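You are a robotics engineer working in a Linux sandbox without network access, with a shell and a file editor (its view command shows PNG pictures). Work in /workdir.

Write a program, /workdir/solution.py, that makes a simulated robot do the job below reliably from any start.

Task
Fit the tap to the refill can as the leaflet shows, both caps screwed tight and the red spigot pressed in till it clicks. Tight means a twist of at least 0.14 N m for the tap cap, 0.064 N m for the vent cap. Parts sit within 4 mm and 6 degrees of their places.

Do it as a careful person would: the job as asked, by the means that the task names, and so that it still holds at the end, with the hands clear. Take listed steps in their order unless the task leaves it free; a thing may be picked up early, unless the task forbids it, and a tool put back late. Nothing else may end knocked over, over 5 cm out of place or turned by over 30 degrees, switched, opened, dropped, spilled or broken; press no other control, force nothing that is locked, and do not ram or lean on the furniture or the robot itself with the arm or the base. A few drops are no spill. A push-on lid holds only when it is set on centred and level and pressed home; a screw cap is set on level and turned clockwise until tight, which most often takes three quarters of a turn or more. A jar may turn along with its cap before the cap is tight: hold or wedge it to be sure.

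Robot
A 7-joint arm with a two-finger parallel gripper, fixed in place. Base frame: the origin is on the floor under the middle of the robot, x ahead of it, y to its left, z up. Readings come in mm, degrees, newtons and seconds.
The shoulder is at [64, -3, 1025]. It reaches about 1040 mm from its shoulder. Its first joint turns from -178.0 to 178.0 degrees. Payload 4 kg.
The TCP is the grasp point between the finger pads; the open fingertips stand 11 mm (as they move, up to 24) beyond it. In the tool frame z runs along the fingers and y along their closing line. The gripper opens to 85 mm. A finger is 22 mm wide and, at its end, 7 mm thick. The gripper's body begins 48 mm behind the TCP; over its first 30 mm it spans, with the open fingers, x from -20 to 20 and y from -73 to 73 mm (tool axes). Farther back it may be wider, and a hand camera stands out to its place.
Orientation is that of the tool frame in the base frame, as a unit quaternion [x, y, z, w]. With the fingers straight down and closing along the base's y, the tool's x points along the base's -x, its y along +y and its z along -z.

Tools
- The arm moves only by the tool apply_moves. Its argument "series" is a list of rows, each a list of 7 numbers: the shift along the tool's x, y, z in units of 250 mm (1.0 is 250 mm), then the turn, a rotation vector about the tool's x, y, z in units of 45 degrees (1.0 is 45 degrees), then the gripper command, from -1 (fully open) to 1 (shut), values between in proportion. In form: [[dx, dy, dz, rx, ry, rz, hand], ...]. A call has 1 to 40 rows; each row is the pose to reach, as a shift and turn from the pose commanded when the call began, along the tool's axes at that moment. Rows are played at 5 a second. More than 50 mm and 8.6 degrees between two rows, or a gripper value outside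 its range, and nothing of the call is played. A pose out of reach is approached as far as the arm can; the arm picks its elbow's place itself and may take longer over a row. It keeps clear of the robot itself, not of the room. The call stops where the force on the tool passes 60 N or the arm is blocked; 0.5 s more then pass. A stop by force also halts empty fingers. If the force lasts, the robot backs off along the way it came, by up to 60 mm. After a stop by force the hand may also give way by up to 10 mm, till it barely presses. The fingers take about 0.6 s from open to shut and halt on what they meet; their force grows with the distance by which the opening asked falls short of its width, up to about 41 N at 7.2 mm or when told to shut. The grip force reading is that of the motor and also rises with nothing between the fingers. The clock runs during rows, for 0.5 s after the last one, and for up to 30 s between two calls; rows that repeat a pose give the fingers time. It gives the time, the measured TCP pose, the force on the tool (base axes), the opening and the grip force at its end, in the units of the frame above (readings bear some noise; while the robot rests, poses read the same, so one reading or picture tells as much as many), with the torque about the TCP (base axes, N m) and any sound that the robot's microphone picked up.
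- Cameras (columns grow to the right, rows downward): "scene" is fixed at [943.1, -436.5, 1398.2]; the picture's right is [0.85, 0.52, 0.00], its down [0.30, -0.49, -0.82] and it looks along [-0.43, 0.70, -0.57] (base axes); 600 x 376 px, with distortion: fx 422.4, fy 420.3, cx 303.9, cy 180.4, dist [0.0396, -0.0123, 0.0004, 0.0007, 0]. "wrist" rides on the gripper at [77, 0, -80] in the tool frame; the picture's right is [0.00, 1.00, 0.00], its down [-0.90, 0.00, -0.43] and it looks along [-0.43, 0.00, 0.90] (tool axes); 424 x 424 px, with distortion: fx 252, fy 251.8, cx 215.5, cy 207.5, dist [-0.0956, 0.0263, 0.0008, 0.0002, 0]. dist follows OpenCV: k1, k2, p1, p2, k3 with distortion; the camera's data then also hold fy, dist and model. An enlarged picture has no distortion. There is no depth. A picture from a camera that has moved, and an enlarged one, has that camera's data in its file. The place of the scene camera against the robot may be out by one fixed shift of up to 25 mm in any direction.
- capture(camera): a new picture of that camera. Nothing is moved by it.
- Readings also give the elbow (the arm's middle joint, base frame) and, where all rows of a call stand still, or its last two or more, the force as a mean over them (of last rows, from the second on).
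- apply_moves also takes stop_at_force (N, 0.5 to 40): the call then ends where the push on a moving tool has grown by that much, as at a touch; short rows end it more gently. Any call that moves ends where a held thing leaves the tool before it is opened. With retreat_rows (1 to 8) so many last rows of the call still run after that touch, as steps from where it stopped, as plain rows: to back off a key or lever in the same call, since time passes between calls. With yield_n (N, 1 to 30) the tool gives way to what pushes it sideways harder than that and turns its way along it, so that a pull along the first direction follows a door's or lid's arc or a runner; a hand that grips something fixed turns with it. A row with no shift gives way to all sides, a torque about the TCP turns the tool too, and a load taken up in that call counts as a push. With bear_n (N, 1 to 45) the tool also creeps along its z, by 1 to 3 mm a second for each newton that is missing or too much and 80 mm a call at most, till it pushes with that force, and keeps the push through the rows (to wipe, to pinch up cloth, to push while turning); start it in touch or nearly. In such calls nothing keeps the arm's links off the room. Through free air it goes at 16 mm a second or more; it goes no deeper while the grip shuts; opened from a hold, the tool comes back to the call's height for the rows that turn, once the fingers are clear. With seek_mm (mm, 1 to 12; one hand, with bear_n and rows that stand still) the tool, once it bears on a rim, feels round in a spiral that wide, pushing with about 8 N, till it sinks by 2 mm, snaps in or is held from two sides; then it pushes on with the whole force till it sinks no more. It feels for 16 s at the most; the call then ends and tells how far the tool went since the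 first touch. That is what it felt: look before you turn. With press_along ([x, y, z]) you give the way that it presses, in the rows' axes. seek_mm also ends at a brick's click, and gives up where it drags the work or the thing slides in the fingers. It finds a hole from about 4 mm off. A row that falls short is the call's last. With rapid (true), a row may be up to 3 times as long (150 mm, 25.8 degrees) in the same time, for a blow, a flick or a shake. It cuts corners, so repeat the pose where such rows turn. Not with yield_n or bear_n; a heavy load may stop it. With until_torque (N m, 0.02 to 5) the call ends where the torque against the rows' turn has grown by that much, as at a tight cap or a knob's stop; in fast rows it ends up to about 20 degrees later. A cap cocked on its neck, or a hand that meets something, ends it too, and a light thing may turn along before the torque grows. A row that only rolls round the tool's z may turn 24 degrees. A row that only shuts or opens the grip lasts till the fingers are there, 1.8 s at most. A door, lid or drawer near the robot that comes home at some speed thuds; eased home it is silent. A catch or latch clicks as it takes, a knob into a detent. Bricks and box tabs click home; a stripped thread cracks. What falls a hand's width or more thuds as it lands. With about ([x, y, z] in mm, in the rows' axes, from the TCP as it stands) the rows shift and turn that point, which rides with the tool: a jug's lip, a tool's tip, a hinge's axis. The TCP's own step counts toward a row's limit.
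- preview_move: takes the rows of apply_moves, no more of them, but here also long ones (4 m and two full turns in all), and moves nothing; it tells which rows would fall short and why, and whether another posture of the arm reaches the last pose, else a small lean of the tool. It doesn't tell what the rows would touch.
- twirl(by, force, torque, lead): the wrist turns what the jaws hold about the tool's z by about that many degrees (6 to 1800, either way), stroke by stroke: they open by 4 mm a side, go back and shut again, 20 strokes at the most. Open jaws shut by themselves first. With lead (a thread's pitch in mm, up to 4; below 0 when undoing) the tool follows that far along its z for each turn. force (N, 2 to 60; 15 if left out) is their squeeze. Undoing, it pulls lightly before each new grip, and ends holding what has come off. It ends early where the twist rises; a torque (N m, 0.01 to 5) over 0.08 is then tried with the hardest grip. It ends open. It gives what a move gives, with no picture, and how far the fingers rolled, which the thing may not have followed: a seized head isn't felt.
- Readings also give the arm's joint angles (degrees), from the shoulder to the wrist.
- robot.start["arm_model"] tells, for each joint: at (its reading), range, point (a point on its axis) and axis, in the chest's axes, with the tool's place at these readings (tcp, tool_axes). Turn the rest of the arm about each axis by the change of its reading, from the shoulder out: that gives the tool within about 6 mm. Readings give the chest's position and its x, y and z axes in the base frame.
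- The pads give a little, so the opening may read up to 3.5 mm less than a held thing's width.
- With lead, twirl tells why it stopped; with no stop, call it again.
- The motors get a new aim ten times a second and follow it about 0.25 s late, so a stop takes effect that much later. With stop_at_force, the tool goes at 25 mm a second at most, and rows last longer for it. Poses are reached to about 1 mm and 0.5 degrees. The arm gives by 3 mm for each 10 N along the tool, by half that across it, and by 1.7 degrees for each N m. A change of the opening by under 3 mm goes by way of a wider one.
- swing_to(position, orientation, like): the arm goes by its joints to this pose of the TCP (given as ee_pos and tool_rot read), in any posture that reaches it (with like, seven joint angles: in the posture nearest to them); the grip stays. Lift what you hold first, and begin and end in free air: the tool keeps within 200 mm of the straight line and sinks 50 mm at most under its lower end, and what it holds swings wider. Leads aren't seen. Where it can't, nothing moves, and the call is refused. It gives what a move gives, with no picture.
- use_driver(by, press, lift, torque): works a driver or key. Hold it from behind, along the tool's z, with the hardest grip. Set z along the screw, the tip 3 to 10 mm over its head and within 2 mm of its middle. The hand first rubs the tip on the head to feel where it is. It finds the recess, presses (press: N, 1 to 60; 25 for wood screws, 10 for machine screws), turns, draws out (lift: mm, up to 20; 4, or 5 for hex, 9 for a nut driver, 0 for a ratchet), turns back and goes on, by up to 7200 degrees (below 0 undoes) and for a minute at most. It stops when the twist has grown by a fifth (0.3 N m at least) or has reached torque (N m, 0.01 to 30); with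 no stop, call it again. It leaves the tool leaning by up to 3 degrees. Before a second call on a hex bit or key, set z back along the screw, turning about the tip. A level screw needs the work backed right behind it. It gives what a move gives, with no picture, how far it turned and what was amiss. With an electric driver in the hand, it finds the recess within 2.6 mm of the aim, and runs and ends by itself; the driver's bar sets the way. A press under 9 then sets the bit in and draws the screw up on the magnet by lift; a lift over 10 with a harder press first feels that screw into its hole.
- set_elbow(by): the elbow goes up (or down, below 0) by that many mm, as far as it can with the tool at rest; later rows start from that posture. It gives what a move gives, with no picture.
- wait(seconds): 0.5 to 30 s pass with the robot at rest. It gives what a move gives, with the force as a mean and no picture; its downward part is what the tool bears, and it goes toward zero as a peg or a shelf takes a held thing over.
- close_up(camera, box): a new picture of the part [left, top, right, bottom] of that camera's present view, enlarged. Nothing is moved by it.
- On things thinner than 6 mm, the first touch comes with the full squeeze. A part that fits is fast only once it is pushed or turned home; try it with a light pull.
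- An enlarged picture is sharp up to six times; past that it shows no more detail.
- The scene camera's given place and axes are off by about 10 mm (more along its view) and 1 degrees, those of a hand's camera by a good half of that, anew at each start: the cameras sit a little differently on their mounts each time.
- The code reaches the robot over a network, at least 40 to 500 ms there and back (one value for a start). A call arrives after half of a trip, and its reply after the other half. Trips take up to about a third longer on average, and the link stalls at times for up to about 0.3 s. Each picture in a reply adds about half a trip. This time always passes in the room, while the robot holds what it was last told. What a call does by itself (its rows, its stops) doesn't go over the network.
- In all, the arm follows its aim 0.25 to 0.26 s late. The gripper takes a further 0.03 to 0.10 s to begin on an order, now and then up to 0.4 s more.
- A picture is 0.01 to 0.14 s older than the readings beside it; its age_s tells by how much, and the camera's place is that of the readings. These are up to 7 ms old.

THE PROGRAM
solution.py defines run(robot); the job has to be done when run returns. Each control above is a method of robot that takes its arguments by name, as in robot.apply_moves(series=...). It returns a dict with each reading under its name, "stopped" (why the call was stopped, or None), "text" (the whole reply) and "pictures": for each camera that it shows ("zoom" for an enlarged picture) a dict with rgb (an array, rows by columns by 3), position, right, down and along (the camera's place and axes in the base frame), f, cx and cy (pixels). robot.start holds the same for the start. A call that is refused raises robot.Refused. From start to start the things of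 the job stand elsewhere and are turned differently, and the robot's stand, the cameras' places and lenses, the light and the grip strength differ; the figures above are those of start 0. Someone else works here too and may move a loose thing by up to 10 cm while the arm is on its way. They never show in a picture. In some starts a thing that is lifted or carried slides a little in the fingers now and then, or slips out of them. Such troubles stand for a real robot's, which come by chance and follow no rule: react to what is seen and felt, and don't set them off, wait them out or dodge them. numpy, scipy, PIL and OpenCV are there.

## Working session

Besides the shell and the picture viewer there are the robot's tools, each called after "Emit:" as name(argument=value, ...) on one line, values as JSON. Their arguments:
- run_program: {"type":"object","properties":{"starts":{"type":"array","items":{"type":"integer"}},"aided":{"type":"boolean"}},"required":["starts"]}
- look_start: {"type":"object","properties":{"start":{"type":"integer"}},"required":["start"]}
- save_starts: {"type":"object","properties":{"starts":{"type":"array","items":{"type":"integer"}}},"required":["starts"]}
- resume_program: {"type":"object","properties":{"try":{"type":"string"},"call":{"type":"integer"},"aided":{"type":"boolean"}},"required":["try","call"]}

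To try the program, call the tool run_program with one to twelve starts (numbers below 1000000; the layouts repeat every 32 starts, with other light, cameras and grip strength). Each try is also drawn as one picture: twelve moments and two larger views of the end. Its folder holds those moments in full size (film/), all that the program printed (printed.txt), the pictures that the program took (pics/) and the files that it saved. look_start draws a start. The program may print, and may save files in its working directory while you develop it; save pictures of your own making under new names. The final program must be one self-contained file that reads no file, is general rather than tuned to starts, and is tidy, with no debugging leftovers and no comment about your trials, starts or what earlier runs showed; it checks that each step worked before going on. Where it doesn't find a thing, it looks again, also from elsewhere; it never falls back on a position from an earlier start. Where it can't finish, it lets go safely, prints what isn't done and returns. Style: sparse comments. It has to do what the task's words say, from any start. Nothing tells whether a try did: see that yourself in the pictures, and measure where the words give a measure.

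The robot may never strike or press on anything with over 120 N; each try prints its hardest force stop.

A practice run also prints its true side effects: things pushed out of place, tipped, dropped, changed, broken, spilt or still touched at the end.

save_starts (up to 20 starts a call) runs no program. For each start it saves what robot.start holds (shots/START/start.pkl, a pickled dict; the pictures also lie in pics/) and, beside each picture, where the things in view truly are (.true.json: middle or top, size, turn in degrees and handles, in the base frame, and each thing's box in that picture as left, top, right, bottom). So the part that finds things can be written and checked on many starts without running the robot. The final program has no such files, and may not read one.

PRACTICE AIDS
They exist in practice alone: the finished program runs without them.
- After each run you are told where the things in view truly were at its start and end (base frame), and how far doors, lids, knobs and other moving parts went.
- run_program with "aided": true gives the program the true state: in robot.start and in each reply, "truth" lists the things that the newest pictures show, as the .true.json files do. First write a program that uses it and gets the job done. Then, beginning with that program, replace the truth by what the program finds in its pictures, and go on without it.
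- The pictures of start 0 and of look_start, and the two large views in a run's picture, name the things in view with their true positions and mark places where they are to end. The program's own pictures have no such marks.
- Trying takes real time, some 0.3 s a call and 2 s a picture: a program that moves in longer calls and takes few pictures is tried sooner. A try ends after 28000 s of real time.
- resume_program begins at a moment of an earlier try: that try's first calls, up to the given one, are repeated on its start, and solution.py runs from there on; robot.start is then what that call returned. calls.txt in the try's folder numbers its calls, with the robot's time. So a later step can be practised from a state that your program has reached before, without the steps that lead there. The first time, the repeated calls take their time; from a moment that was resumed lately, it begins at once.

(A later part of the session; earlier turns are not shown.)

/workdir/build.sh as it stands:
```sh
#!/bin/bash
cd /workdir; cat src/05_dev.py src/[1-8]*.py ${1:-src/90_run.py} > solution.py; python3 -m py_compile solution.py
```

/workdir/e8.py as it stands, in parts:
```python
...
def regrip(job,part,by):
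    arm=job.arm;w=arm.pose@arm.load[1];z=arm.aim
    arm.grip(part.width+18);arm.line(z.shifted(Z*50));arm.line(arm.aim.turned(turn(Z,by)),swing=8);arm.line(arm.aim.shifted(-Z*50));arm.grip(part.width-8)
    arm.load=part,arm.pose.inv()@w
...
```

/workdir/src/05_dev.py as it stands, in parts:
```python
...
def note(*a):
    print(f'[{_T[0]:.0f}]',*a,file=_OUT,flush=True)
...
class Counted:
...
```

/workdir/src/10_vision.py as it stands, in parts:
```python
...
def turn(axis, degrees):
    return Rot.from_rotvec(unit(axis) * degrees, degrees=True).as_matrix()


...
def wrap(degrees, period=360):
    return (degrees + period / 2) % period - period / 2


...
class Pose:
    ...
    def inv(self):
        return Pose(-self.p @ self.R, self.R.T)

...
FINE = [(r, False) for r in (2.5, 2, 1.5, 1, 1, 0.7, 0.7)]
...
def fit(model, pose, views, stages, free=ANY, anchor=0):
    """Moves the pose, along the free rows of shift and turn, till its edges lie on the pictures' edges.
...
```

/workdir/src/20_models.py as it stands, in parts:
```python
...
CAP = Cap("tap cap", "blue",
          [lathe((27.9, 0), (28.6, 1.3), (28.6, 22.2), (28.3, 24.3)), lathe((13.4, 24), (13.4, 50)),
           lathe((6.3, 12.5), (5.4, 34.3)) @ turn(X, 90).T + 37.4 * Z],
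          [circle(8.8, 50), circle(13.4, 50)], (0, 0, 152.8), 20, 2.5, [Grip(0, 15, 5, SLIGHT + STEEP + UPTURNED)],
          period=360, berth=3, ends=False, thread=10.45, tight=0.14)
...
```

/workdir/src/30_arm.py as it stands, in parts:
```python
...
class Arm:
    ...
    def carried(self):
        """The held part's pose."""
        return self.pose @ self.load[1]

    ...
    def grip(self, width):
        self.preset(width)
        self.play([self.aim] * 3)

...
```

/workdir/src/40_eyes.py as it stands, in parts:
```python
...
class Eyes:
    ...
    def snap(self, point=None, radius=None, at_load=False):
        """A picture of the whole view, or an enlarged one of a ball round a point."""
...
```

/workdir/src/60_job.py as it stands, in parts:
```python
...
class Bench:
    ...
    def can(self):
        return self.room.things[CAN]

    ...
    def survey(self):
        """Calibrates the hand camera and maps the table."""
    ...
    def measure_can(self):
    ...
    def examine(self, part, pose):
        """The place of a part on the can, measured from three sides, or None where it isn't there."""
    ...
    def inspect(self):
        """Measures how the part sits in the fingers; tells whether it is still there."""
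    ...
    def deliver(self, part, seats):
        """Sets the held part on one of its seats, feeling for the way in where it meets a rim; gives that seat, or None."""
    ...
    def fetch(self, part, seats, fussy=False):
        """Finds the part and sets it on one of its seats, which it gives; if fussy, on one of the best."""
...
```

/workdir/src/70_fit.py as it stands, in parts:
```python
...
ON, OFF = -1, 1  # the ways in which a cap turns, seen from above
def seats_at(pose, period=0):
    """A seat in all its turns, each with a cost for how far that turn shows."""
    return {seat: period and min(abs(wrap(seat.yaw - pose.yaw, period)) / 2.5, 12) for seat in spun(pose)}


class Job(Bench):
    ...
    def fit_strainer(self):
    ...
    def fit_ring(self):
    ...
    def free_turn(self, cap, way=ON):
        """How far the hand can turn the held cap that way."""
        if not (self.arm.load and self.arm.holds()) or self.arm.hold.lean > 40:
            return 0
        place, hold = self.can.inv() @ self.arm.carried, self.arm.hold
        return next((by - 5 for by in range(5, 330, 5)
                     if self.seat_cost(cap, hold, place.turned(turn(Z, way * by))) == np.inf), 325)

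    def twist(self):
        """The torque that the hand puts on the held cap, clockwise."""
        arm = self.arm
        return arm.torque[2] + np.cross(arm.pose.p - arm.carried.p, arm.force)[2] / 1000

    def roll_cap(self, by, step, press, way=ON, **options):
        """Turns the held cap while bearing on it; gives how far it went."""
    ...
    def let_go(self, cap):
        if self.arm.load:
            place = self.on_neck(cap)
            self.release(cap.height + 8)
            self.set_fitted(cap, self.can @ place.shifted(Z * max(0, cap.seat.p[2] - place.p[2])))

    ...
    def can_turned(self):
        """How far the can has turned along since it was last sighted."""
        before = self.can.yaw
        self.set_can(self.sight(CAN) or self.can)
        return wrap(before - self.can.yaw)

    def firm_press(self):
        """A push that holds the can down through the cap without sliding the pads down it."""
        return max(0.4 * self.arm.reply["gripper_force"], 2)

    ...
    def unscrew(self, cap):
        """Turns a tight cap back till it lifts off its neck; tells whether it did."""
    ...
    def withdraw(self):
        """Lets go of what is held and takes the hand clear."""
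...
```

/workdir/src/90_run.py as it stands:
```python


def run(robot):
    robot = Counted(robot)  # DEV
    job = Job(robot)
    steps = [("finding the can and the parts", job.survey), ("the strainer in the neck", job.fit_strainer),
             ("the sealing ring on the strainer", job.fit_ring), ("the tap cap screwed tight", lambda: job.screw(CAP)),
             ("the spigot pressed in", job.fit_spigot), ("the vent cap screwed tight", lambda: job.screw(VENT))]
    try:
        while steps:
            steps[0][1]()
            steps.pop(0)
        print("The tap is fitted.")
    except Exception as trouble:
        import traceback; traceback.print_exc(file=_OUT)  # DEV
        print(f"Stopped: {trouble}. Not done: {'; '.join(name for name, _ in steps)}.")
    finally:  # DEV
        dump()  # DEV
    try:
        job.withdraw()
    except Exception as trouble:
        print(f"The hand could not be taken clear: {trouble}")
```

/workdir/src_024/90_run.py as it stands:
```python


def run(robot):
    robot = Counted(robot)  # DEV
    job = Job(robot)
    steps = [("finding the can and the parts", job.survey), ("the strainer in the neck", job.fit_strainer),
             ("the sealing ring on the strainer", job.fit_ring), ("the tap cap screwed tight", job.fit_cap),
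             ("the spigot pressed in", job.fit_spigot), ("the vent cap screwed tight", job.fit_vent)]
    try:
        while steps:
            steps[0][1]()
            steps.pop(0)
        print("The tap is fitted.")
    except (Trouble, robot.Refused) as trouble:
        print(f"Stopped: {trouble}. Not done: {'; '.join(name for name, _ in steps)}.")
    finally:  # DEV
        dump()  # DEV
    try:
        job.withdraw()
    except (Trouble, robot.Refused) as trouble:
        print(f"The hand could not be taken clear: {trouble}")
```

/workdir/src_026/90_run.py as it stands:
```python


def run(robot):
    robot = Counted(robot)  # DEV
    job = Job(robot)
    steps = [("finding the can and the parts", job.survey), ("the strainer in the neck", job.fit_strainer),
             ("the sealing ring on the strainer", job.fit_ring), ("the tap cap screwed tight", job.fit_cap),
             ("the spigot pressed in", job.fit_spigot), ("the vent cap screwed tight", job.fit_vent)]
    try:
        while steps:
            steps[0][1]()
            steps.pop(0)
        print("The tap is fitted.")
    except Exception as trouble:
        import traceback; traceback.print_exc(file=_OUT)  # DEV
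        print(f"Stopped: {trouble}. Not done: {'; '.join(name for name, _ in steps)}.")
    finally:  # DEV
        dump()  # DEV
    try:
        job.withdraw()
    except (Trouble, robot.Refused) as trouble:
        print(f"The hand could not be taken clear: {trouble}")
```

```bash
cd /workdir && python3 t52.py | awk '{print}' | grep -E 'end@ (7[0-4]|76|77|78)' | cut -c1-150 | grep -v '^04[45]'; cat > e23.py <<'E'

def fine(job,way,n,limit):
    out=[];arm=job.arm
    for k in range(n):
        if job.free_turn(CAP,way)<5: break
        job.roll_cap(2,2,job.firm_press(),way)
        out.append('%d:%.2f'%(round((job.can.inv()@arm.carried).yaw),job.twist()))
        if job.twist()>limit: break
    v=job.eyes.snap(arm.carried(CAP.middle),CAP.radius+14,at_load=True)
    seen=fit(CAP,arm.carried,[v],[(4,False),(3,False)]+FINE)
    note('FINE',way,' '.join(out),'| slip',round(wrap(seen.yaw-arm.carried.yaw),1),'can',round(job.can_turned(),1),'w',arm.width)

def run(robot):
    robot = Counted(robot)
    job = Job(robot);arm=job.arm
    try:
        job.survey();job.fit_strainer();job.fit_ring()
        cap=CAP
        seats = seats_at(cap.seat @ Pose(Z * cap.thread, turn(Z, cap.turn)), cap.period)
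        job.measure_can();job.fetch(cap,seats,fussy=True)
        for k in range(3):
            arm.grip(0)
            y0=(job.can.inv()@arm.carried).yaw;note('SET',round(y0,1));turned=0
            while turned<688:
                if job.free_turn(cap)<10: assert job.regrip(cap)
                turned+=job.roll_cap(min(job.free_turn(cap),692-turned),4,8,until_torque=0.21)
                if arm.stopped: note('EARLY',turned);break
            assert job.regrip(cap)
            job.roll_cap(6,2,8)
            fine(job,ON,50,0.5);fine(job,OFF,22,9);fine(job,ON,34,0.5)
            job.let_go(cap);job.measure_can();place=job.examine(cap,job.room.things[cap])
            note('CYCLE end',round(place.yaw,1),'z',round(place.p[2],2))
            if k<2: assert job.unscrew(cap) and job.inspect() and job.deliver(cap,seats)
    except Exception:
        import traceback; traceback.print_exc(file=_OUT)
    job.withdraw()
E
./build.sh e23.py
```

```text
029_start76 F 23.8 set 35 stop@ [734] end@ 735 z 153.05 ring 169.33 low 0.05 0.55/152 0.47/150
032_start104 F 43.0 set 21 stop@ [733] end@ 731 z 152.52 ring 169.05 low -0.55 0.26/153 0.07/152 0.01/151 0.22/150 0.56/150 0.44/153
032_start64 F 29.3 set 36 stop@ [778] end@ 788 z 152.18 ring 167.78 low -0.81 0.49/152 0.57/151
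032_start67 F 42.0 set 36 stop@ [709, 734] end@ 734 z 151.87 ring 167.95 low 0.48 0.01/153 0.03/153 -0.09/153 0.00/153 0.34/153 0.75/153
033_start64 F 32.9 set 26 stop@ [755] end@ 766 z 152.34 ring 169.03 low 3.47 0.14/153 0.25/153 0.31/152 0.61/152
033_start79 F 30.2 set 27 stop@ [746] end@ 747 z 152.87 ring 169. low -0.7 0.20/154 0.18/154 0.63/154
034_start103 F 34.8 set 27 stop@ [762] end@ 769 z 152.02 ring 168.57 low -0.26 0.13/152 0.09/150 -0.08/149 -0.13/148 0.27/147 0.35/147 0.51/147
034_start96 F 17.9 set 31 stop@ [758, 762] end@ 766 z 152.4 ring 169. low -0.36 0.14/152 0.14/151 0.27/151 0.26/150 0.28/149 0.19/147 0.27/146 0.24/14
036_start107 F 30.2 set 28 stop@ [762] end@ 760 z 152.12 ring 168.89 low -0.31 0.47/152 0.62/151
036_start99 F 34.6 set 28 stop@ [731] end@ 736 z 152.69 ring 168.87 low -0.76 0.23/152 0.44/152 0.83/152
037_start135 F 27.2 set 43 stop@ [759] end@ 768 z 152.29 ring 168.58 low -0.21 0.21/152 0.20/151 0.11/150 0.17/148 0.07/152 0.23/152 0.37/151 0.45/151
038_start132 F 26.6 set 33 stop@ [755] end@ 769 z 152.15 ring 169.06 low 0.42 0.20/151 0.22/150 0.31/150 0.52/150 0.64/150
040_start18 F 35.6 set 33 stop@ [753] end@ 768 z 152.71 ring 169.6 low -0.62 0.15/151 0.20/151 0.22/151 0.38/151 0.45/151
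040_start21 F 26.1 set 33 stop@ [733] end@ 739 z 152.85 ring 169.09 low -1.55 -0.01/152 0.32/151 0.31/150 0.24/148 -0.07/146 0.05/145 0.56/144 0.78/14
043_start54 F 21.4 set 34 stop@ [734] end@ 734 z 152.97 ring 168.95 low -1.67 0.42/150 0.42/147
```

Emit:
run_program(starts=[18,56])

```text
start 18: the program ran to its end; ended at 1249 s after 669 calls; force stops 0; side effects: none; picture: runs/046_start18/film.png
truly, at the start (base frame, mm): refill can middle [300.0, 508.0, 823.0], turned -97.0 degrees; strainer cup middle [613.0, 64.0, 761.0], turned 116.0 degrees; sealing ring middle [469.0, 205.0, 764.0], turned -49.0 degrees; tap cap middle [374.0, 341.0, 765.0], turned 93.0 degrees; tap spigot middle [563.0, 309.0, 771.0], turned 165.0 degrees; vent cap middle [709.0, 156.0, 748.0], turned -90.0 degrees
truly, at the end (base frame, mm): refill can middle [299.0, 514.0, 823.0], turned -101.0 degrees; tap cap middle [308.0, 579.0, 918.0], turned -117.0 degrees; tap spigot middle [563.0, 309.0, 771.0], turned 165.0 degrees; vent cap middle [709.0, 156.0, 748.0], turned -90.0 degrees

start 56: the program ran to its end; ended at 587 s after 329 calls; force stops 10, the hardest at 91 N; side effects: none; picture: runs/046_start56/film.png
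truly, at the start (base frame, mm): refill can middle [340.0, 561.0, 823.0], turned -67.0 degrees; strainer cup middle [690.0, 288.0, 771.0], turned -27.0 degrees; sealing ring middle [608.0, 213.0, 764.0], turned -44.0 degrees; tap cap middle [536.0, 458.0, 765.0], turned -165.0 degrees; tap spigot middle [762.0, 143.0, 761.0], turned -130.0 degrees; vent cap middle [564.0, 350.0, 748.0], turned 6.0 degrees
truly, at the end (base frame, mm): refill can middle [526.0, 426.0, 823.0], turned -10.0 degrees; tap cap middle [459.0, 437.0, 927.0], turned -98.0 degrees; tap spigot middle [762.0, 143.0, 761.0], turned -130.0 degrees; vent cap middle [568.0, 345.0, 748.0], turned -4.0 degrees
```

```bash
cd /workdir && grep -E 'SET|FINE|CYCLE|EARLY' runs/046_start18/notes.txt; echo; awk '/examine sealing/{f=1} f' runs/046_start56/notes.txt | grep -vE 'attune|candidate|of 2 ' | cut -c1-210 | head -70
```

```text
[279] SET 33.2
[463] FINE -1 37:0.01 35:0.04 33:0.04 31:-0.01 29:0.04 27:0.05 25:0.03 23:0.02 21:0.03 18:-0.02 16:0.02 15:-0.03 13:-0.01 11:0.03 9:0.04 6:-0.03 5:0.05 3:-0.04 1:0.17 -1:0.14 -2:0.64 | slip 5.2 can 0.1 w 54.4
[490] FINE 1 -2:-0.27 0:0.00 3:0.03 4:-0.06 7:-0.02 9:-0.02 10:-0.03 13:0.00 14:-0.05 17:-0.02 18:-0.04 21:-0.04 22:0.02 24:-0.03 26:-0.04 28:-0.01 30:0.04 33:0.02 34:0.00 37:-0.01 39:-0.01 41:0.01 | slip 5.6 can -0.1 w 54.4
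[519] FINE -1 38:0.04 37:0.00 35:0.02 33:-0.01 30:-0.07 29:0.00 26:0.01 24:0.05 23:0.02 21:-0.06 19:0.06 16:0.01 15:0.05 13:0.05 11:-0.06 9:-0.03 7:-0.09 5:-0.06 3:0.01 1:0.05 -1:-0.03 -3:0.20 -4:0.58 | slip 5.8 can 1.6 w 53.9
[548] CYCLE end 3.9 z 152.92
[676] SET 32.6
[799] FINE -1 50:0.04 48:0.01 46:0.05 45:-0.02 42:0.06 40:0.06 38:0.04 36:0.02 35:0.20 33:0.37 32:0.77 | slip -1.4 can 1.5 w 55.4
[825] FINE 1 33:-0.04 36:-0.14 37:-0.26 39:-0.32 41:-0.00 44:-0.02 46:-0.03 48:0.01 50:-0.00 51:0.04 53:-0.02 56:-0.01 58:-0.06 60:-0.03 62:-0.07 64:-0.03 66:0.04 67:-0.00 70:-0.02 72:0.01 74:-0.08 75:-0.05 | slip -5.1 can -0.0 w 54.2
[850] FINE -1 74:-0.03 72:-0.01 70:0.02 68:-0.01 66:0.00 64:-0.00 62:0.01 60:0.04 58:-0.01 56:-0.05 54:-0.02 52:-0.01 50:-0.00 48:0.04 46:0.00 44:0.02 42:0.00 40:0.09 38:0.22 37:0.62 | slip -5.1 can 0.0 w 54.2
[879] CYCLE end 31.9 z 153.18
[1002] SET 33.0
[1160] FINE -1 55:-0.02 53:-0.02 51:-0.03 49:0.02 47:-0.03 45:-0.00 43:0.03 41:0.02 39:0.01 37:0.02 35:-0.00 33:0.01 31:0.04 29:-0.04 27:-0.01 25:-0.06 23:0.01 21:0.03 19:0.01 17:0.01 15:-0.06 13:0.01 11:0.04 9:0.06 7:0.06 5:0.03 3:0.07 1:0.09 -1:0.11 -3:0.14 -5:0.12 -7:0.19 -9:0.20 -10:0.23 -12:0.35 -14:0.40 -16:0.55 | slip -0.7 can 0.5 w 56.6
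[1186] FINE 1 -15:-0.30 -13:-0.37 -11:-0.28 -9:-0.18 -7:-0.20 -5:-0.16 -3:-0.13 -1:-0.11 1:-0.09 3:-0.03 5:-0.00 7:-0.02 9:-0.05 12:-0.02 13:-0.05 15:-0.04 17:-0.03 19:-0.06 21:-0.05 23:-0.01 26:-0.04 27:-0.06 | slip -1.6 can 0.2 w 56.6
[1213] FINE -1 26:-0.07 24:0.04 22:0.02 20:0.06 18:-0.00 16:-0.01 14:-0.04 12:-0.00 10:-0.00 8:0.11 6:0.10 4:0.10 2:0.07 0:0.12 -2:0.15 -4:0.17 -6:0.20 -8:0.27 -10:0.28 -11:0.40 -13:0.50 | slip -3.4 can -0.1 w 56.6
[1242] CYCLE end -15.9 z 152.47

[230] examine sealing ring [ -0.52  -1.16 169.05] tilt 1.1 yaw -61.2 1.0 0.95
[230] travel 6 100.0 [ 305.8   578.89 1098.79] 135
[233] travel 12 100.0 [ 448.87  488.25 1039.26] 107
[236] travel 7 100.0 [ 356.37  443.57 1048.05] 105
[239] can [315.03 620.5  739.71] -67.56 sup [0.99, 0.94, 0.93]
[239] travel 10 100.0 [550.54 428.85 928.57] 95
[243] travel 15 93.0 [511.23 316.12 856.95] 101
[247] travel 14 93.0 [539.49 417.36 927.37] -4
[251]   recognise tap cap [536.69 454.13 764.35] tilt 0.2 yaw -166 sup 0.95 ov 0.94 sh 0.94
[251]   holds 99 0.8
[251] pick tap cap lean 0 w 57 tool lean 0 leeway 1.0 roll -74
[251] travel 11 27.3 [536.49 454.02 822.98] -74
[257]   hover [ 0.07 -0.11  0.  ] 0.96 0.93
[262]   gripped 56.3 42.0 [-0.09 -0.17  0.14]
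[263]   in hand [-0.08 -0.07  0.04] [-0.34  0.78 -0.36] 1.0 0.81 0.91 56.3
[263] put down [474.51 419.85 739.71] 0 tool lean 1
[263] carry 12 [(11, 2), (21, 14), (22, 15), (30, 45), (20, 35), (18, 29), (21, 19), (14, 3), (14, 6), (16, 17)]
[268]   in hand [-0.11  0.05  0.01] [ 0.06 -0.12  0.13] 1.0 0.82 0.72 56.3
[276]   lowered [ 0.05 -0.52  0.01] 0.3 [0.3 0.1 0. ] False
[279] travel 5 31.7 [445.54 412.49 926.91] -23
[281] travel 11 35.1 [378.21 412.57 898.59] -20
[285] travel 21 35.1 [454.46 384.5  924.49] -66
[290]   recognise tap cap [474.51 419.88 764.52] tilt 0.1 yaw -120 sup 0.98 ov 0.91 sh 0.91
[290]   holds 97 0.5
[290] pick tap cap lean 0 w 57 tool lean 0 leeway 1.0 roll -91
[290] travel 6 27.2 [474.43 419.98 823.13] -91
[296]   hover [ 0.24 -0.06  0.  ] 0.97 0.88
[300]   gripped 55.0 37.2 [ 0.01 -0.05 -0.27]
[302]   in hand [-0.78 -0.77  0.28] [-0.26 -0.    0.03] 0.88 0.87 0.93 55.0
[302] carry 11 [(22, 35), (29, 62), (29, 39), (30, 29), (30, 30), (29, 31), (27, 42), (30, 54)]
[315]   in hand [-1.42  0.37  7.2 ] [ 2.1   5.95 -2.95] 1.0 0.83 0.75 54.5
[315]   target [-0.33  0.98  0.  ] 0.53 0.59 0.77
[315] carry 5 [(25, 3), (25, 6), (25, 4), (25, 4), (25, 6)]
[325] !! ['line', 'settle'] stopped in row 2: the arm was blocked; the commanded pose is now the measured one 
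[325] put down [454.51 459.85 739.71] 0 tool lean 6
[325] carry 11 [(20, 30), (23, 35), (23, 42), (26, 66), (23, 48), (21, 40), (20, 32)]
[331] !! ['follow', 'carry'] stopped in row 18: the force on the tool passed its limit at 86 N (the readings are from a 
[331]   in hand [ 0.08 -0.52 -0.04] [-0.19  2.34  0.03] 0.22 0.37 0.58 54.2
[331] travel 5 29.9 [456.04 458.84 796.52] -91
[334] !! ['follow', 'travel'] stopped in row 4: the force on the tool passed its limit at 91 N (the readings are from af 
[334] put down [434.51 419.85 739.71] 0 tool lean 6
[334] carry 11 [(18, 7), (36, 60), (34, 75), (28, 30), (22, 16), (19, 6), (20, 7)]
[336] !! ['follow', 'carry'] stopped in row 4: the force on the tool passed its limit at 88 N (the readings are from af 
[336]   in hand [ 0.05 -0.1  -0.17] [-0.33 -0.09 -0.13] 0.25 0.33 0.6 54.2
[336] travel 10 24.0 [436.15 420.67 796.52] -34
[340] !! ['follow', 'travel'] stopped in row 7: the force on the tool passed its limit at 74 N (the readings are from af 
[340] put down [456.97 458.59 742.8 ] 6 tool lean 0
[340] carry 5 [(12, 5), (12, 5), (12, 5), (12, 6), (12, 6)]
[341] !! ['follow', 'carry'] stopped in row 4: the force on the tool passed its limit at 80 N (the readings are from af 
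[341]   in hand [-0.24 -0.43  0.17] [-0.89 -1.32  0.01] 0.28 0.36 0.64 55.2
[341] travel 6 22.1 [455.4  459.25 799.62] -95
[344] !! ['follow', 'travel'] stopped in row 5: the force on the tool passed its limit at 84 N (the readings are from af 
[344] put down [476.83 381.35 742.8 ] 6 tool lean 0
[344] carry 11 [(14, 7), (27, 26), (23, 16), (31, 53), (31, 66), (20, 21), (18, 12), (16, 7), (18, 8)]
[346] !! ['follow', 'carry'] stopped in row 4: the force on the tool passed its limit at 78 N (the readings are from af 
[346]   in hand [-0.48 -0.18  0.26] [-0.64 -0.12  0.12] 0.28 0.37 0.63 55.2
[346] travel 8 44.8 [475.47 380.33 799.62] -28
[349] !! ['follow', 'travel'] stopped in row 6: the force on the tool passed its limit at 87 N (the readings are from af 
[349] put down [475.77 420.43 732.18] 6 tool lean 0
[349] carry 6 [(13, 5), (32, 50), (13, 6), (13, 5), (13, 5), (13, 6)]
[351] !! ['follow', 'carry'] stopped in row 4: the force on the tool passed its limit at 83 N (the readings are from af 
[351]   in hand [-0.05 -1.04 -0.09] [-0.46 -0.61  0.05] 0.32 0.34 0.61 54.7
[351] travel 7 41.0 [474.2 421.1 789. ] -91
[354] !! ['follow', 'travel'] stopped in row 5: the force on the tool passed its limit at 66 N (the readings are from af 
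[358] travel 5 35.5 [ 445.    452.45 1060.64] -64
[360] travel 9 65.3 [ 362.44  501.81 1005.48] -56
[363] travel 10 65.3 [334.03 434.76 987.47] -134
[366] !! ['follow', 'travel'] stopped in row 9: the arm was blocked (arm near the robot's body); the commanded pose is n 
[366]   recognise tap cap [467.45 444.41 926.03] tilt 0.1 yaw -98 sup 1.0 ov 0.9 sh 0.9
[366] travel 13 100.0 [ 425.36  415.27 1082.76] -103
```

```bash
cd /workdir; ls; wc -l src/*; cat src/70_fit.py
```

```text
__pycache__
base.py
build.sh
cal.py
dims.py
e1.py
e10.py
e11.py
e12.py
e13.py
e14.py
e15.py
e16.py
e17.py
e18.py
e19.py
e2.py
e20.py
e21.py
e22.py
e23.py
e3.py
e4.py
e5.py
e6.py
e7.py
e8.py
e9.py
e_common.py
ed.py
final.sh
final_041.py
good_018.py
lint.py
lm.py
mont.py
odd.py
off.py
pics
runs
shots
sm.py
solution.py
src
src_017
src_024
src_026
src_031
src_032
src_033
src_036
src_037
src_039
src_041
src_043
start0
t1.py
t10.py
t11.py
t12.py
t13.py
t14.py
t15.py
t16.py
t18.py
t19.py
t2.py
t20.py
t21.py
t22.py
t23.py
t24.py
t25.py
t26.py
t27.py
t28.py
t29.py
t3.py
t30.py
t31.py
t32.py
t33.py
t34.py
t35.py
t36.py
t37.py
t38.py
t39.py
t4.py
t40.py
t41.py
t42.py
t42b.py
t43.py
t44.py
t45.py
t46.py
t47.py
t48.py
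t49.py
t5.py
t50.py
t51.py
t52.py
t53.py
t54.py
t55.py
t56.py
t6.py
t7.py
t8.py
t9.py
v
vm.py
    45 src/05_dev.py
   399 src/10_vision.py
    75 src/15_hand.py
   113 src/20_models.py
   286 src/30_arm.py
   124 src/40_eyes.py
   300 src/50_find.py
   552 src/60_job.py
   325 src/70_fit.py
    22 src/90_run.py
  2241 total


# ---------------------------------------------------------------- the job

ON, OFF = -1, 1  # the ways in which a cap turns, seen from above


def seats_at(pose, period=0):
    """A seat in all its turns, each with a cost for how far that turn shows."""
    return {seat: period and min(abs(wrap(seat.yaw - pose.yaw, period)) / 2.5, 12) for seat in spun(pose)}


class Job(Bench):
    def over_neck(self, direction, height, width):
        """The tool's pose over the big neck with its fingertips at that height, closing along about that heading."""
        for lean, aside, half in itertools.product(both_ways(SLIGHT), (0, 20, -20, 45, -45, 90), (0, 180)):
            tool = Pose(self.can.p) @ grasp(height + 4, height, width, direction + aside + half, lean)
            if self.clearance(tool, 50, [*NECKS, *self.fitted], Z * 40) > 2:
                return tool
        raise Trouble("the neck is out of reach")

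    def centre_on_neck(self, direction):
        """Closes the fingers lightly round the neck's rim, which lines up what lies on it."""
        arm, tool = self.arm, self.over_neck(direction, NECK_TOP - 3, 47)
        arm.preset(62)
        if not arm.settle(tool.shifted(Z * 25)):
            return
        if arm.line(tool, step=5, stop_at_force=4):
            arm.grip(44)
            note("  centred", arm.width, arm.force)  # DEV
            arm.grip(62)
        arm.line(tool.shifted(Z * 25), step=15)

    def pat_ring(self, direction):
        arm, tool = self.arm, self.over_neck(direction, RING.seat.p[2] + RING.height, 36)
        arm.preset(36)
        if arm.settle(tool.shifted(Z * 12)):
            arm.line(tool.shifted(-3 * Z), step=2, stop_at_force=5)
            note("  patted", arm.pose.p - tool.p, arm.force)  # DEV
            arm.rise(25)

    def fit_strainer(self):
        for _ in range(4):
            self.fetch(STRAINER, seats_at(STRAINER.seat))
            self.release()
            for tries in range(3):
                place = self.examine(STRAINER, self.can @ STRAINER.seat)
                if place is None or place.tilt > 3 or abs(place.p[2] - STRAINER.seat.p[2]) > 2.5:
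                    break
                off = place(FLANGE.middle)[:2]
                if np.linalg.norm(off) < (1.0, 1.2, 2.5)[tries]:
                    return
                self.centre_on_neck(heading(off) + self.can.yaw)
        raise Trouble("the strainer does not sit in the neck")

    def fit_ring(self):
        for _ in range(4):
            collar = self.fitted[STRAINER](Z * STRAINER.height) * [1, 1, 0]
            seat = self.fetch(RING, seats_at(RING.seat.shifted(collar)))
            self.release()
            for tries in range(4):
                place = self.examine(RING, self.can @ seat)
                off = np.linalg.norm(place.p[:2]) if place else np.inf
                flat = off < 6 and place.tilt < 2 and place.p[2] < RING.seat.p[2] + 0.9
                if flat and off < (1.6, 2, 3, 3)[tries]:
                    return
                if off > 6 or tries == 3:
                    break
                direction = self.can.yaw + heading(place.p if flat else place.axis)
                self.centre_on_neck(direction)
                if not flat:
                    self.pat_ring(direction)
        raise Trouble("the sealing ring does not sit on the strainer")

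    def on_neck(self, cap):
        """The held cap's place on the can, as the hand tells it."""
        place = self.can.inv() @ self.arm.carried
        return Pose([*cap.seat.p[:2], place.p[2]], turn(Z, place.yaw))

    def free_turn(self, cap, way=ON):
        """How far the hand can turn the held cap that way."""
        if not (self.arm.load and self.arm.holds()) or self.arm.hold.lean > 40:
            return 0
        place, hold = self.can.inv() @ self.arm.carried, self.arm.hold
        return next((by - 5 for by in range(5, 330, 5)
                     if self.seat_cost(cap, hold, place.turned(turn(Z, way * by))) == np.inf), 325)

    def twist(self):
        """The torque that the hand puts on the held cap, clockwise."""
        arm = self.arm
        return arm.torque[2] + np.cross(arm.pose.p - arm.carried.p, arm.force)[2] / 1000

    def roll_cap(self, by, step, press, way=ON, **options):
        """Turns the held cap while bearing on it; gives how far it went."""
        arm, start = self.arm, self.arm.pose
        n = int(np.ceil(by / step))
        for first in range(0, n, 38):
            axis = (arm.aim @ arm.load[1]).p
            steps = np.arange(1, min(n - first, 38) + 1) * by / n
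            poses = [arm.aim.turned(turn(Z, way * a), axis) for a in steps]
            if press:
                poses.append(poses[-1])
                options.update(bear_n=press, press_along=(-Z @ arm.aim.R).tolist())
            if not arm.play(poses, **options):
                break
        went = (way * (heading(arm.pose.R[:, 1]) - heading(start.R[:, 1])) + 15) % 360 - 15
        note("  rolled", round(went), "of", round(by), (self.can.inv() @ arm.carried).p, "yaw", round((self.can.inv() @ arm.carried).yaw), "T", round(self.twist(), 2), arm.force, arm.width, "J", arm.joints[[2, 6]], "STOP" if arm.stopped else "")  # DEV
        return went

    def let_go(self, cap):
        if self.arm.load:
            place = self.on_neck(cap)
            self.release(cap.height + 8)
            self.set_fitted(cap, self.can @ place.shifted(Z * max(0, cap.seat.p[2] - place.p[2])))

    def turning_hold(self, cap, place, way):
        """The hold from which the hand can turn the cap farthest that way, or None."""
        best, grip = (0, None), cap.grips[0]
        for lean in both_ways(SLIGHT):
            holds = [grasp(grip.pinch, grip.lowest, cap.hold(grip, 0, 0).width, spin, lean) for spin in range(0, 360, 6)]
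            fits = [self.seat_cost(cap, hold, place) < np.inf for hold in holds]
            for k, hold in enumerate(holds):
                run = 6 * next((n for n in range(50) if not fits[(k + way * n) % 60]), 50) - 6
                merit = run * (1 - abs(lean) / 60)
                if merit > best[0] and fits[(k - way) % 60] and cap.hold(grip, 6 * k, lean):
                    best = merit, hold
            if best[0] > 90:
                break
        return best[1]

    def regrip(self, cap, way=ON):
        """Lets go of a cap on its neck and takes it anew; tells whether that worked."""
        arm = self.arm
        self.let_go(cap)
        for attempt in range(2):
            if attempt:
                self.measure_can()
                if not self.examine(cap, self.room.things[cap]):
                    return False
            place = self.fitted[cap]
            off = place.p - cap.seat.p
            if np.linalg.norm(off[:2]) > 5 or off[2] > cap.thread + 4.5 or place.tilt > 15:
                return False
            place = Pose([*cap.seat.p[:2], place.p[2]], turn(Z, place.yaw))
            hold = self.turning_hold(cap, place, way)
            if hold is None:
                raise Trouble(f"the hand cannot turn the {cap.name}")
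            above = (self.can @ place @ hold).shifted(Z * (cap.height + 8))
            arm.preset(hold.width + SPARE)
            if not (arm.travel(above) and arm.settle(above)):
                continue
            can = self.sight(CAN)
            if can and np.linalg.norm(can(place.p) - self.can(place.p)) < 4:
                self.set_can(can)
            elif attempt == 0:
                continue
            view = self.eyes.snap((self.can @ place)(cap.middle), cap.radius + 14)
            tries = [fit(cap, start, [view], [(4, False), (3, False)] + FINE, UPRIGHT[2:])
                     for start in spun(self.can @ place, (0, -12, 12) if cap.period else (0,))]
            seen = max([refine(cap, self.can @ place, [view], UPRIGHT[2:]), *tries], key=lambda p: support(cap, p, [view], inner=True))
            mark([view], cap, seen)  # DEV
            note("  regrip lean", round(hold.lean), self.can.local(seen.p) - place.p, round(wrap(seen.yaw - self.can.yaw - place.yaw), 1), round(support(cap, seen, [view]), 2), round(share(cap, seen, [view]), 2))  # DEV
            check = fit(cap, seen, [view], FINE, SLIDE[:2])
            note("   check", check.p - seen.p, round(support(cap, check, [view]), 2))  # DEV
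            off = (self.can @ place).inv() @ check
            if not (shows(cap, check, [view], 0.75) and np.linalg.norm(off.p) < 5 and (abs(off.yaw) < 10 or not cap.period)):
                if attempt == 0:
                    continue
                seen = self.can @ place
            tool = Pose(seen.p, self.can.R @ place.R) @ hold
            arm.settle(Pose([*tool.p[:2], arm.aim.p[2] - 3], tool.R))
            if arm.line(tool, step=8, stop_at_force=6) or arm.pose.p[2] - tool.p[2] < 3:
                arm.grip(0)
                del self.fitted[cap], self.room.things[cap]
                arm.load = cap, arm.pose.inv() @ seen
                return arm.holds() and -3.6 < arm.width - hold.width < 1.6
            arm.line(above, step=15)
        return False

    def can_turned(self):
        """How far the can has turned along since it was last sighted."""
        before = self.can.yaw
        self.set_can(self.sight(CAN) or self.can)
        return wrap(before - self.can.yaw)

    def firm_press(self):
        """A push that holds the can down through the cap without sliding the pads down it."""
        return max(0.4 * self.arm.reply["gripper_force"], 2)

    def tighten_cap(self):
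        """Turns on in small steps till the twist is far over tight, or stays over it while the pads slip."""
        press, twists = self.firm_press(), []
        for step in range(1, 37):
            if self.free_turn(CAP) < 5 and not self.regrip(CAP):
                return False
            self.roll_cap(3, 1.5, press)
            twists.append(self.twist() / CAP.tight)
            firm = np.flatnonzero(np.array(twists) > 1.6)
            if twists[-1] > 4 or step > 1 and min(twists[-2:]) > 2.5 or twists[-1] > 1.6 and len(firm) >= 4 and np.ptp(firm) >= 8:
                return True
            if step % 4 == 0:
                if self.can_turned() > 4:
                    if np.median(twists[-4:]) > 2:
                        return True
                    press = min(press + 8, 34)
                elif max(twists[-4:]) < 0.7:
                    return False
        return False

    def tighten_vent(self):
        """Turns on till the pads slip round the small cap, and ends while they push it clockwise."""
        twists = []
        for step in range(1, 41):
            if self.free_turn(VENT) < 10 and not self.regrip(VENT):
                return False
            self.roll_cap(6, 3, 0)
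            twists.append(self.twist() / VENT.tight)
            firm = np.flatnonzero(np.array(twists) > 1.7)
            if twists[-1] > 1.7 and len(firm) >= 4 and (np.ptp(firm) >= 8 or self.can_turned() > 4):
                return True
            if step >= 6 and max(twists[-6:]) < 1:
                return False
        return False

    def drive(self, cap):
        """Screws on a cap that stands on its neck; tells whether it came tight."""
        arm, turned, stalls = self.arm, 0, 0
        while turned < cap.turn + 540 and stalls < 5:
            if self.free_turn(cap) < 10 and not self.regrip(cap):
                return False
            left = 360 * (self.on_neck(cap).p[2] - cap.seat.p[2] - 1) / cap.PITCH
            went = self.roll_cap(max(min(self.free_turn(cap), max(left, 36)), 5), 4, 8 if left > 36 else 12,
                                 until_torque=cap.tight + 0.07)
            turned += went
            height = self.on_neck(cap).p[2] - cap.seat.p[2]
            if not arm.holds() or turned > 450 and height > cap.thread - 1.5:
                return False
            if arm.stopped or left <= 36 and self.can_turned() > 4:
                stalls += 1
                if height < 3 and (self.tighten_cap() if cap is CAP else self.tighten_vent()):
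                    note("TURNED", turned)  # DEV
                    return True
                self.let_go(cap)
            elif went < 3:
                stalls += 1
                self.let_go(cap)
        return False

    def unscrew(self, cap):
        """Turns a tight cap back till it lifts off its neck; tells whether it did."""
        arm, turned, whole = self.arm, 0, cap.turn + 30
        while turned < whole + 120 and (self.free_turn(cap, OFF) >= 10 or self.regrip(cap, OFF)):
            by, press = (36, self.firm_press()) if turned < 30 else (max(whole - turned, 30), 2)
            turned += max(self.roll_cap(np.clip(self.free_turn(cap, OFF), 5, by), 4, press, OFF), 10)
            if turned > whole - 10 and (self.free_turn(cap) >= 90 or self.regrip(cap)):
                if arm.line(arm.aim.shifted(Z * cap.lift), step=4, stop_at_force=8):
                    return True
        return False

    def screw(self, cap):
        # The cap is set on turned back by what its thread takes, so that it ends as the leaflet shows.
        top = cap.seat @ Pose(Z * cap.thread, turn(Z, cap.turn))
        arm, seats, standing, resets = self.arm, seats_at(top, cap.period), False, 3
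        self.measure_can()
        for tries in range(8):
            if not standing:
                self.fetch(cap, seats, fussy=True)
            if arm.load:
                arm.grip(0)
            tight = self.drive(cap)
            self.let_go(cap)
            self.measure_can()
            place = self.examine(cap, self.room.things[cap])
            # A cap that has not sunk may be caught by the thread all the same, so it gets a second try.
            standing = place and place.tilt < 4 and place.p[2] < top.p[2] + (-1.5 if tries % 2 else 1)
            if tight and standing and np.linalg.norm(place.p - cap.seat.p) < 2:
                if not cap.period or abs(place.yaw) < 5:
                    return
                if not resets or tries > 4:
                    return print(f"Not done: the spout stays {abs(place.yaw):.0f} degrees off its place.")
                resets -= 1
                note("RESET", place.yaw)  # DEV
                if self.unscrew(cap) and not (self.inspect() and self.deliver(cap, seats)):
                    standing = False
                    self.put_down(seats) if arm.holds() else self.lost()
        raise Trouble(f"the {cap.name} does not come tight")

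    def clicked(self):
        return "click" in self.arm.heard or "snap" in self.arm.heard

    def fit_spigot(self):
        arm, fast = self.arm, False
        for tries in range(5):
            cap = self.fitted[CAP]
            home = Pose(cap(SPIGOT.seat.p - CAP.seat.p), turn(Z, cap.yaw))
            seats = seats_at(home.shifted(14 * Z), SPIGOT.period)
            arm.heard = ""
            seat = self.fetch(SPIGOT, seats)
            # With its wing well across, it is left standing loosely in the bore and taken anew.
            if seats[seat] < 4 or tries:
                self.lower(self.can @ seat.shifted(-14 * Z))
                for force in (15, 25, 35):
                    if arm.holds() and not fast:
                        self.press(force)
                        fast = self.clicked()
                if arm.holds() and not fast:
                    light_pull = float(np.clip(arm.force[2] + 4, 4, 40))
                    fast = not arm.line(arm.aim.shifted(Z * 14), step=1, stop_at_force=light_pull)
            self.release()
            place = self.examine(SPIGOT, self.can @ seat.shifted(-14 * Z))
            if (fast or self.clicked()) and place and place.tilt < 4 and np.linalg.norm((place.p - home.p) * [0.5, 0.5, 1]) < 2:
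                return
            fast = False
        raise Trouble("the spigot does not click in")

    def withdraw(self):
        """Lets go of what is held and takes the hand clear."""
        arm = self.arm
        if arm.load and arm.holds():
            part = arm.load[0]
            off = self.can.local(arm.carried.p) - part.seat.p
            self.release(60) if np.linalg.norm(off[:2]) < 4 and off[2] < 12 else self.put_down()
        arm.load = None
        arm.preset(85)
        arm.travel(self.home)
```

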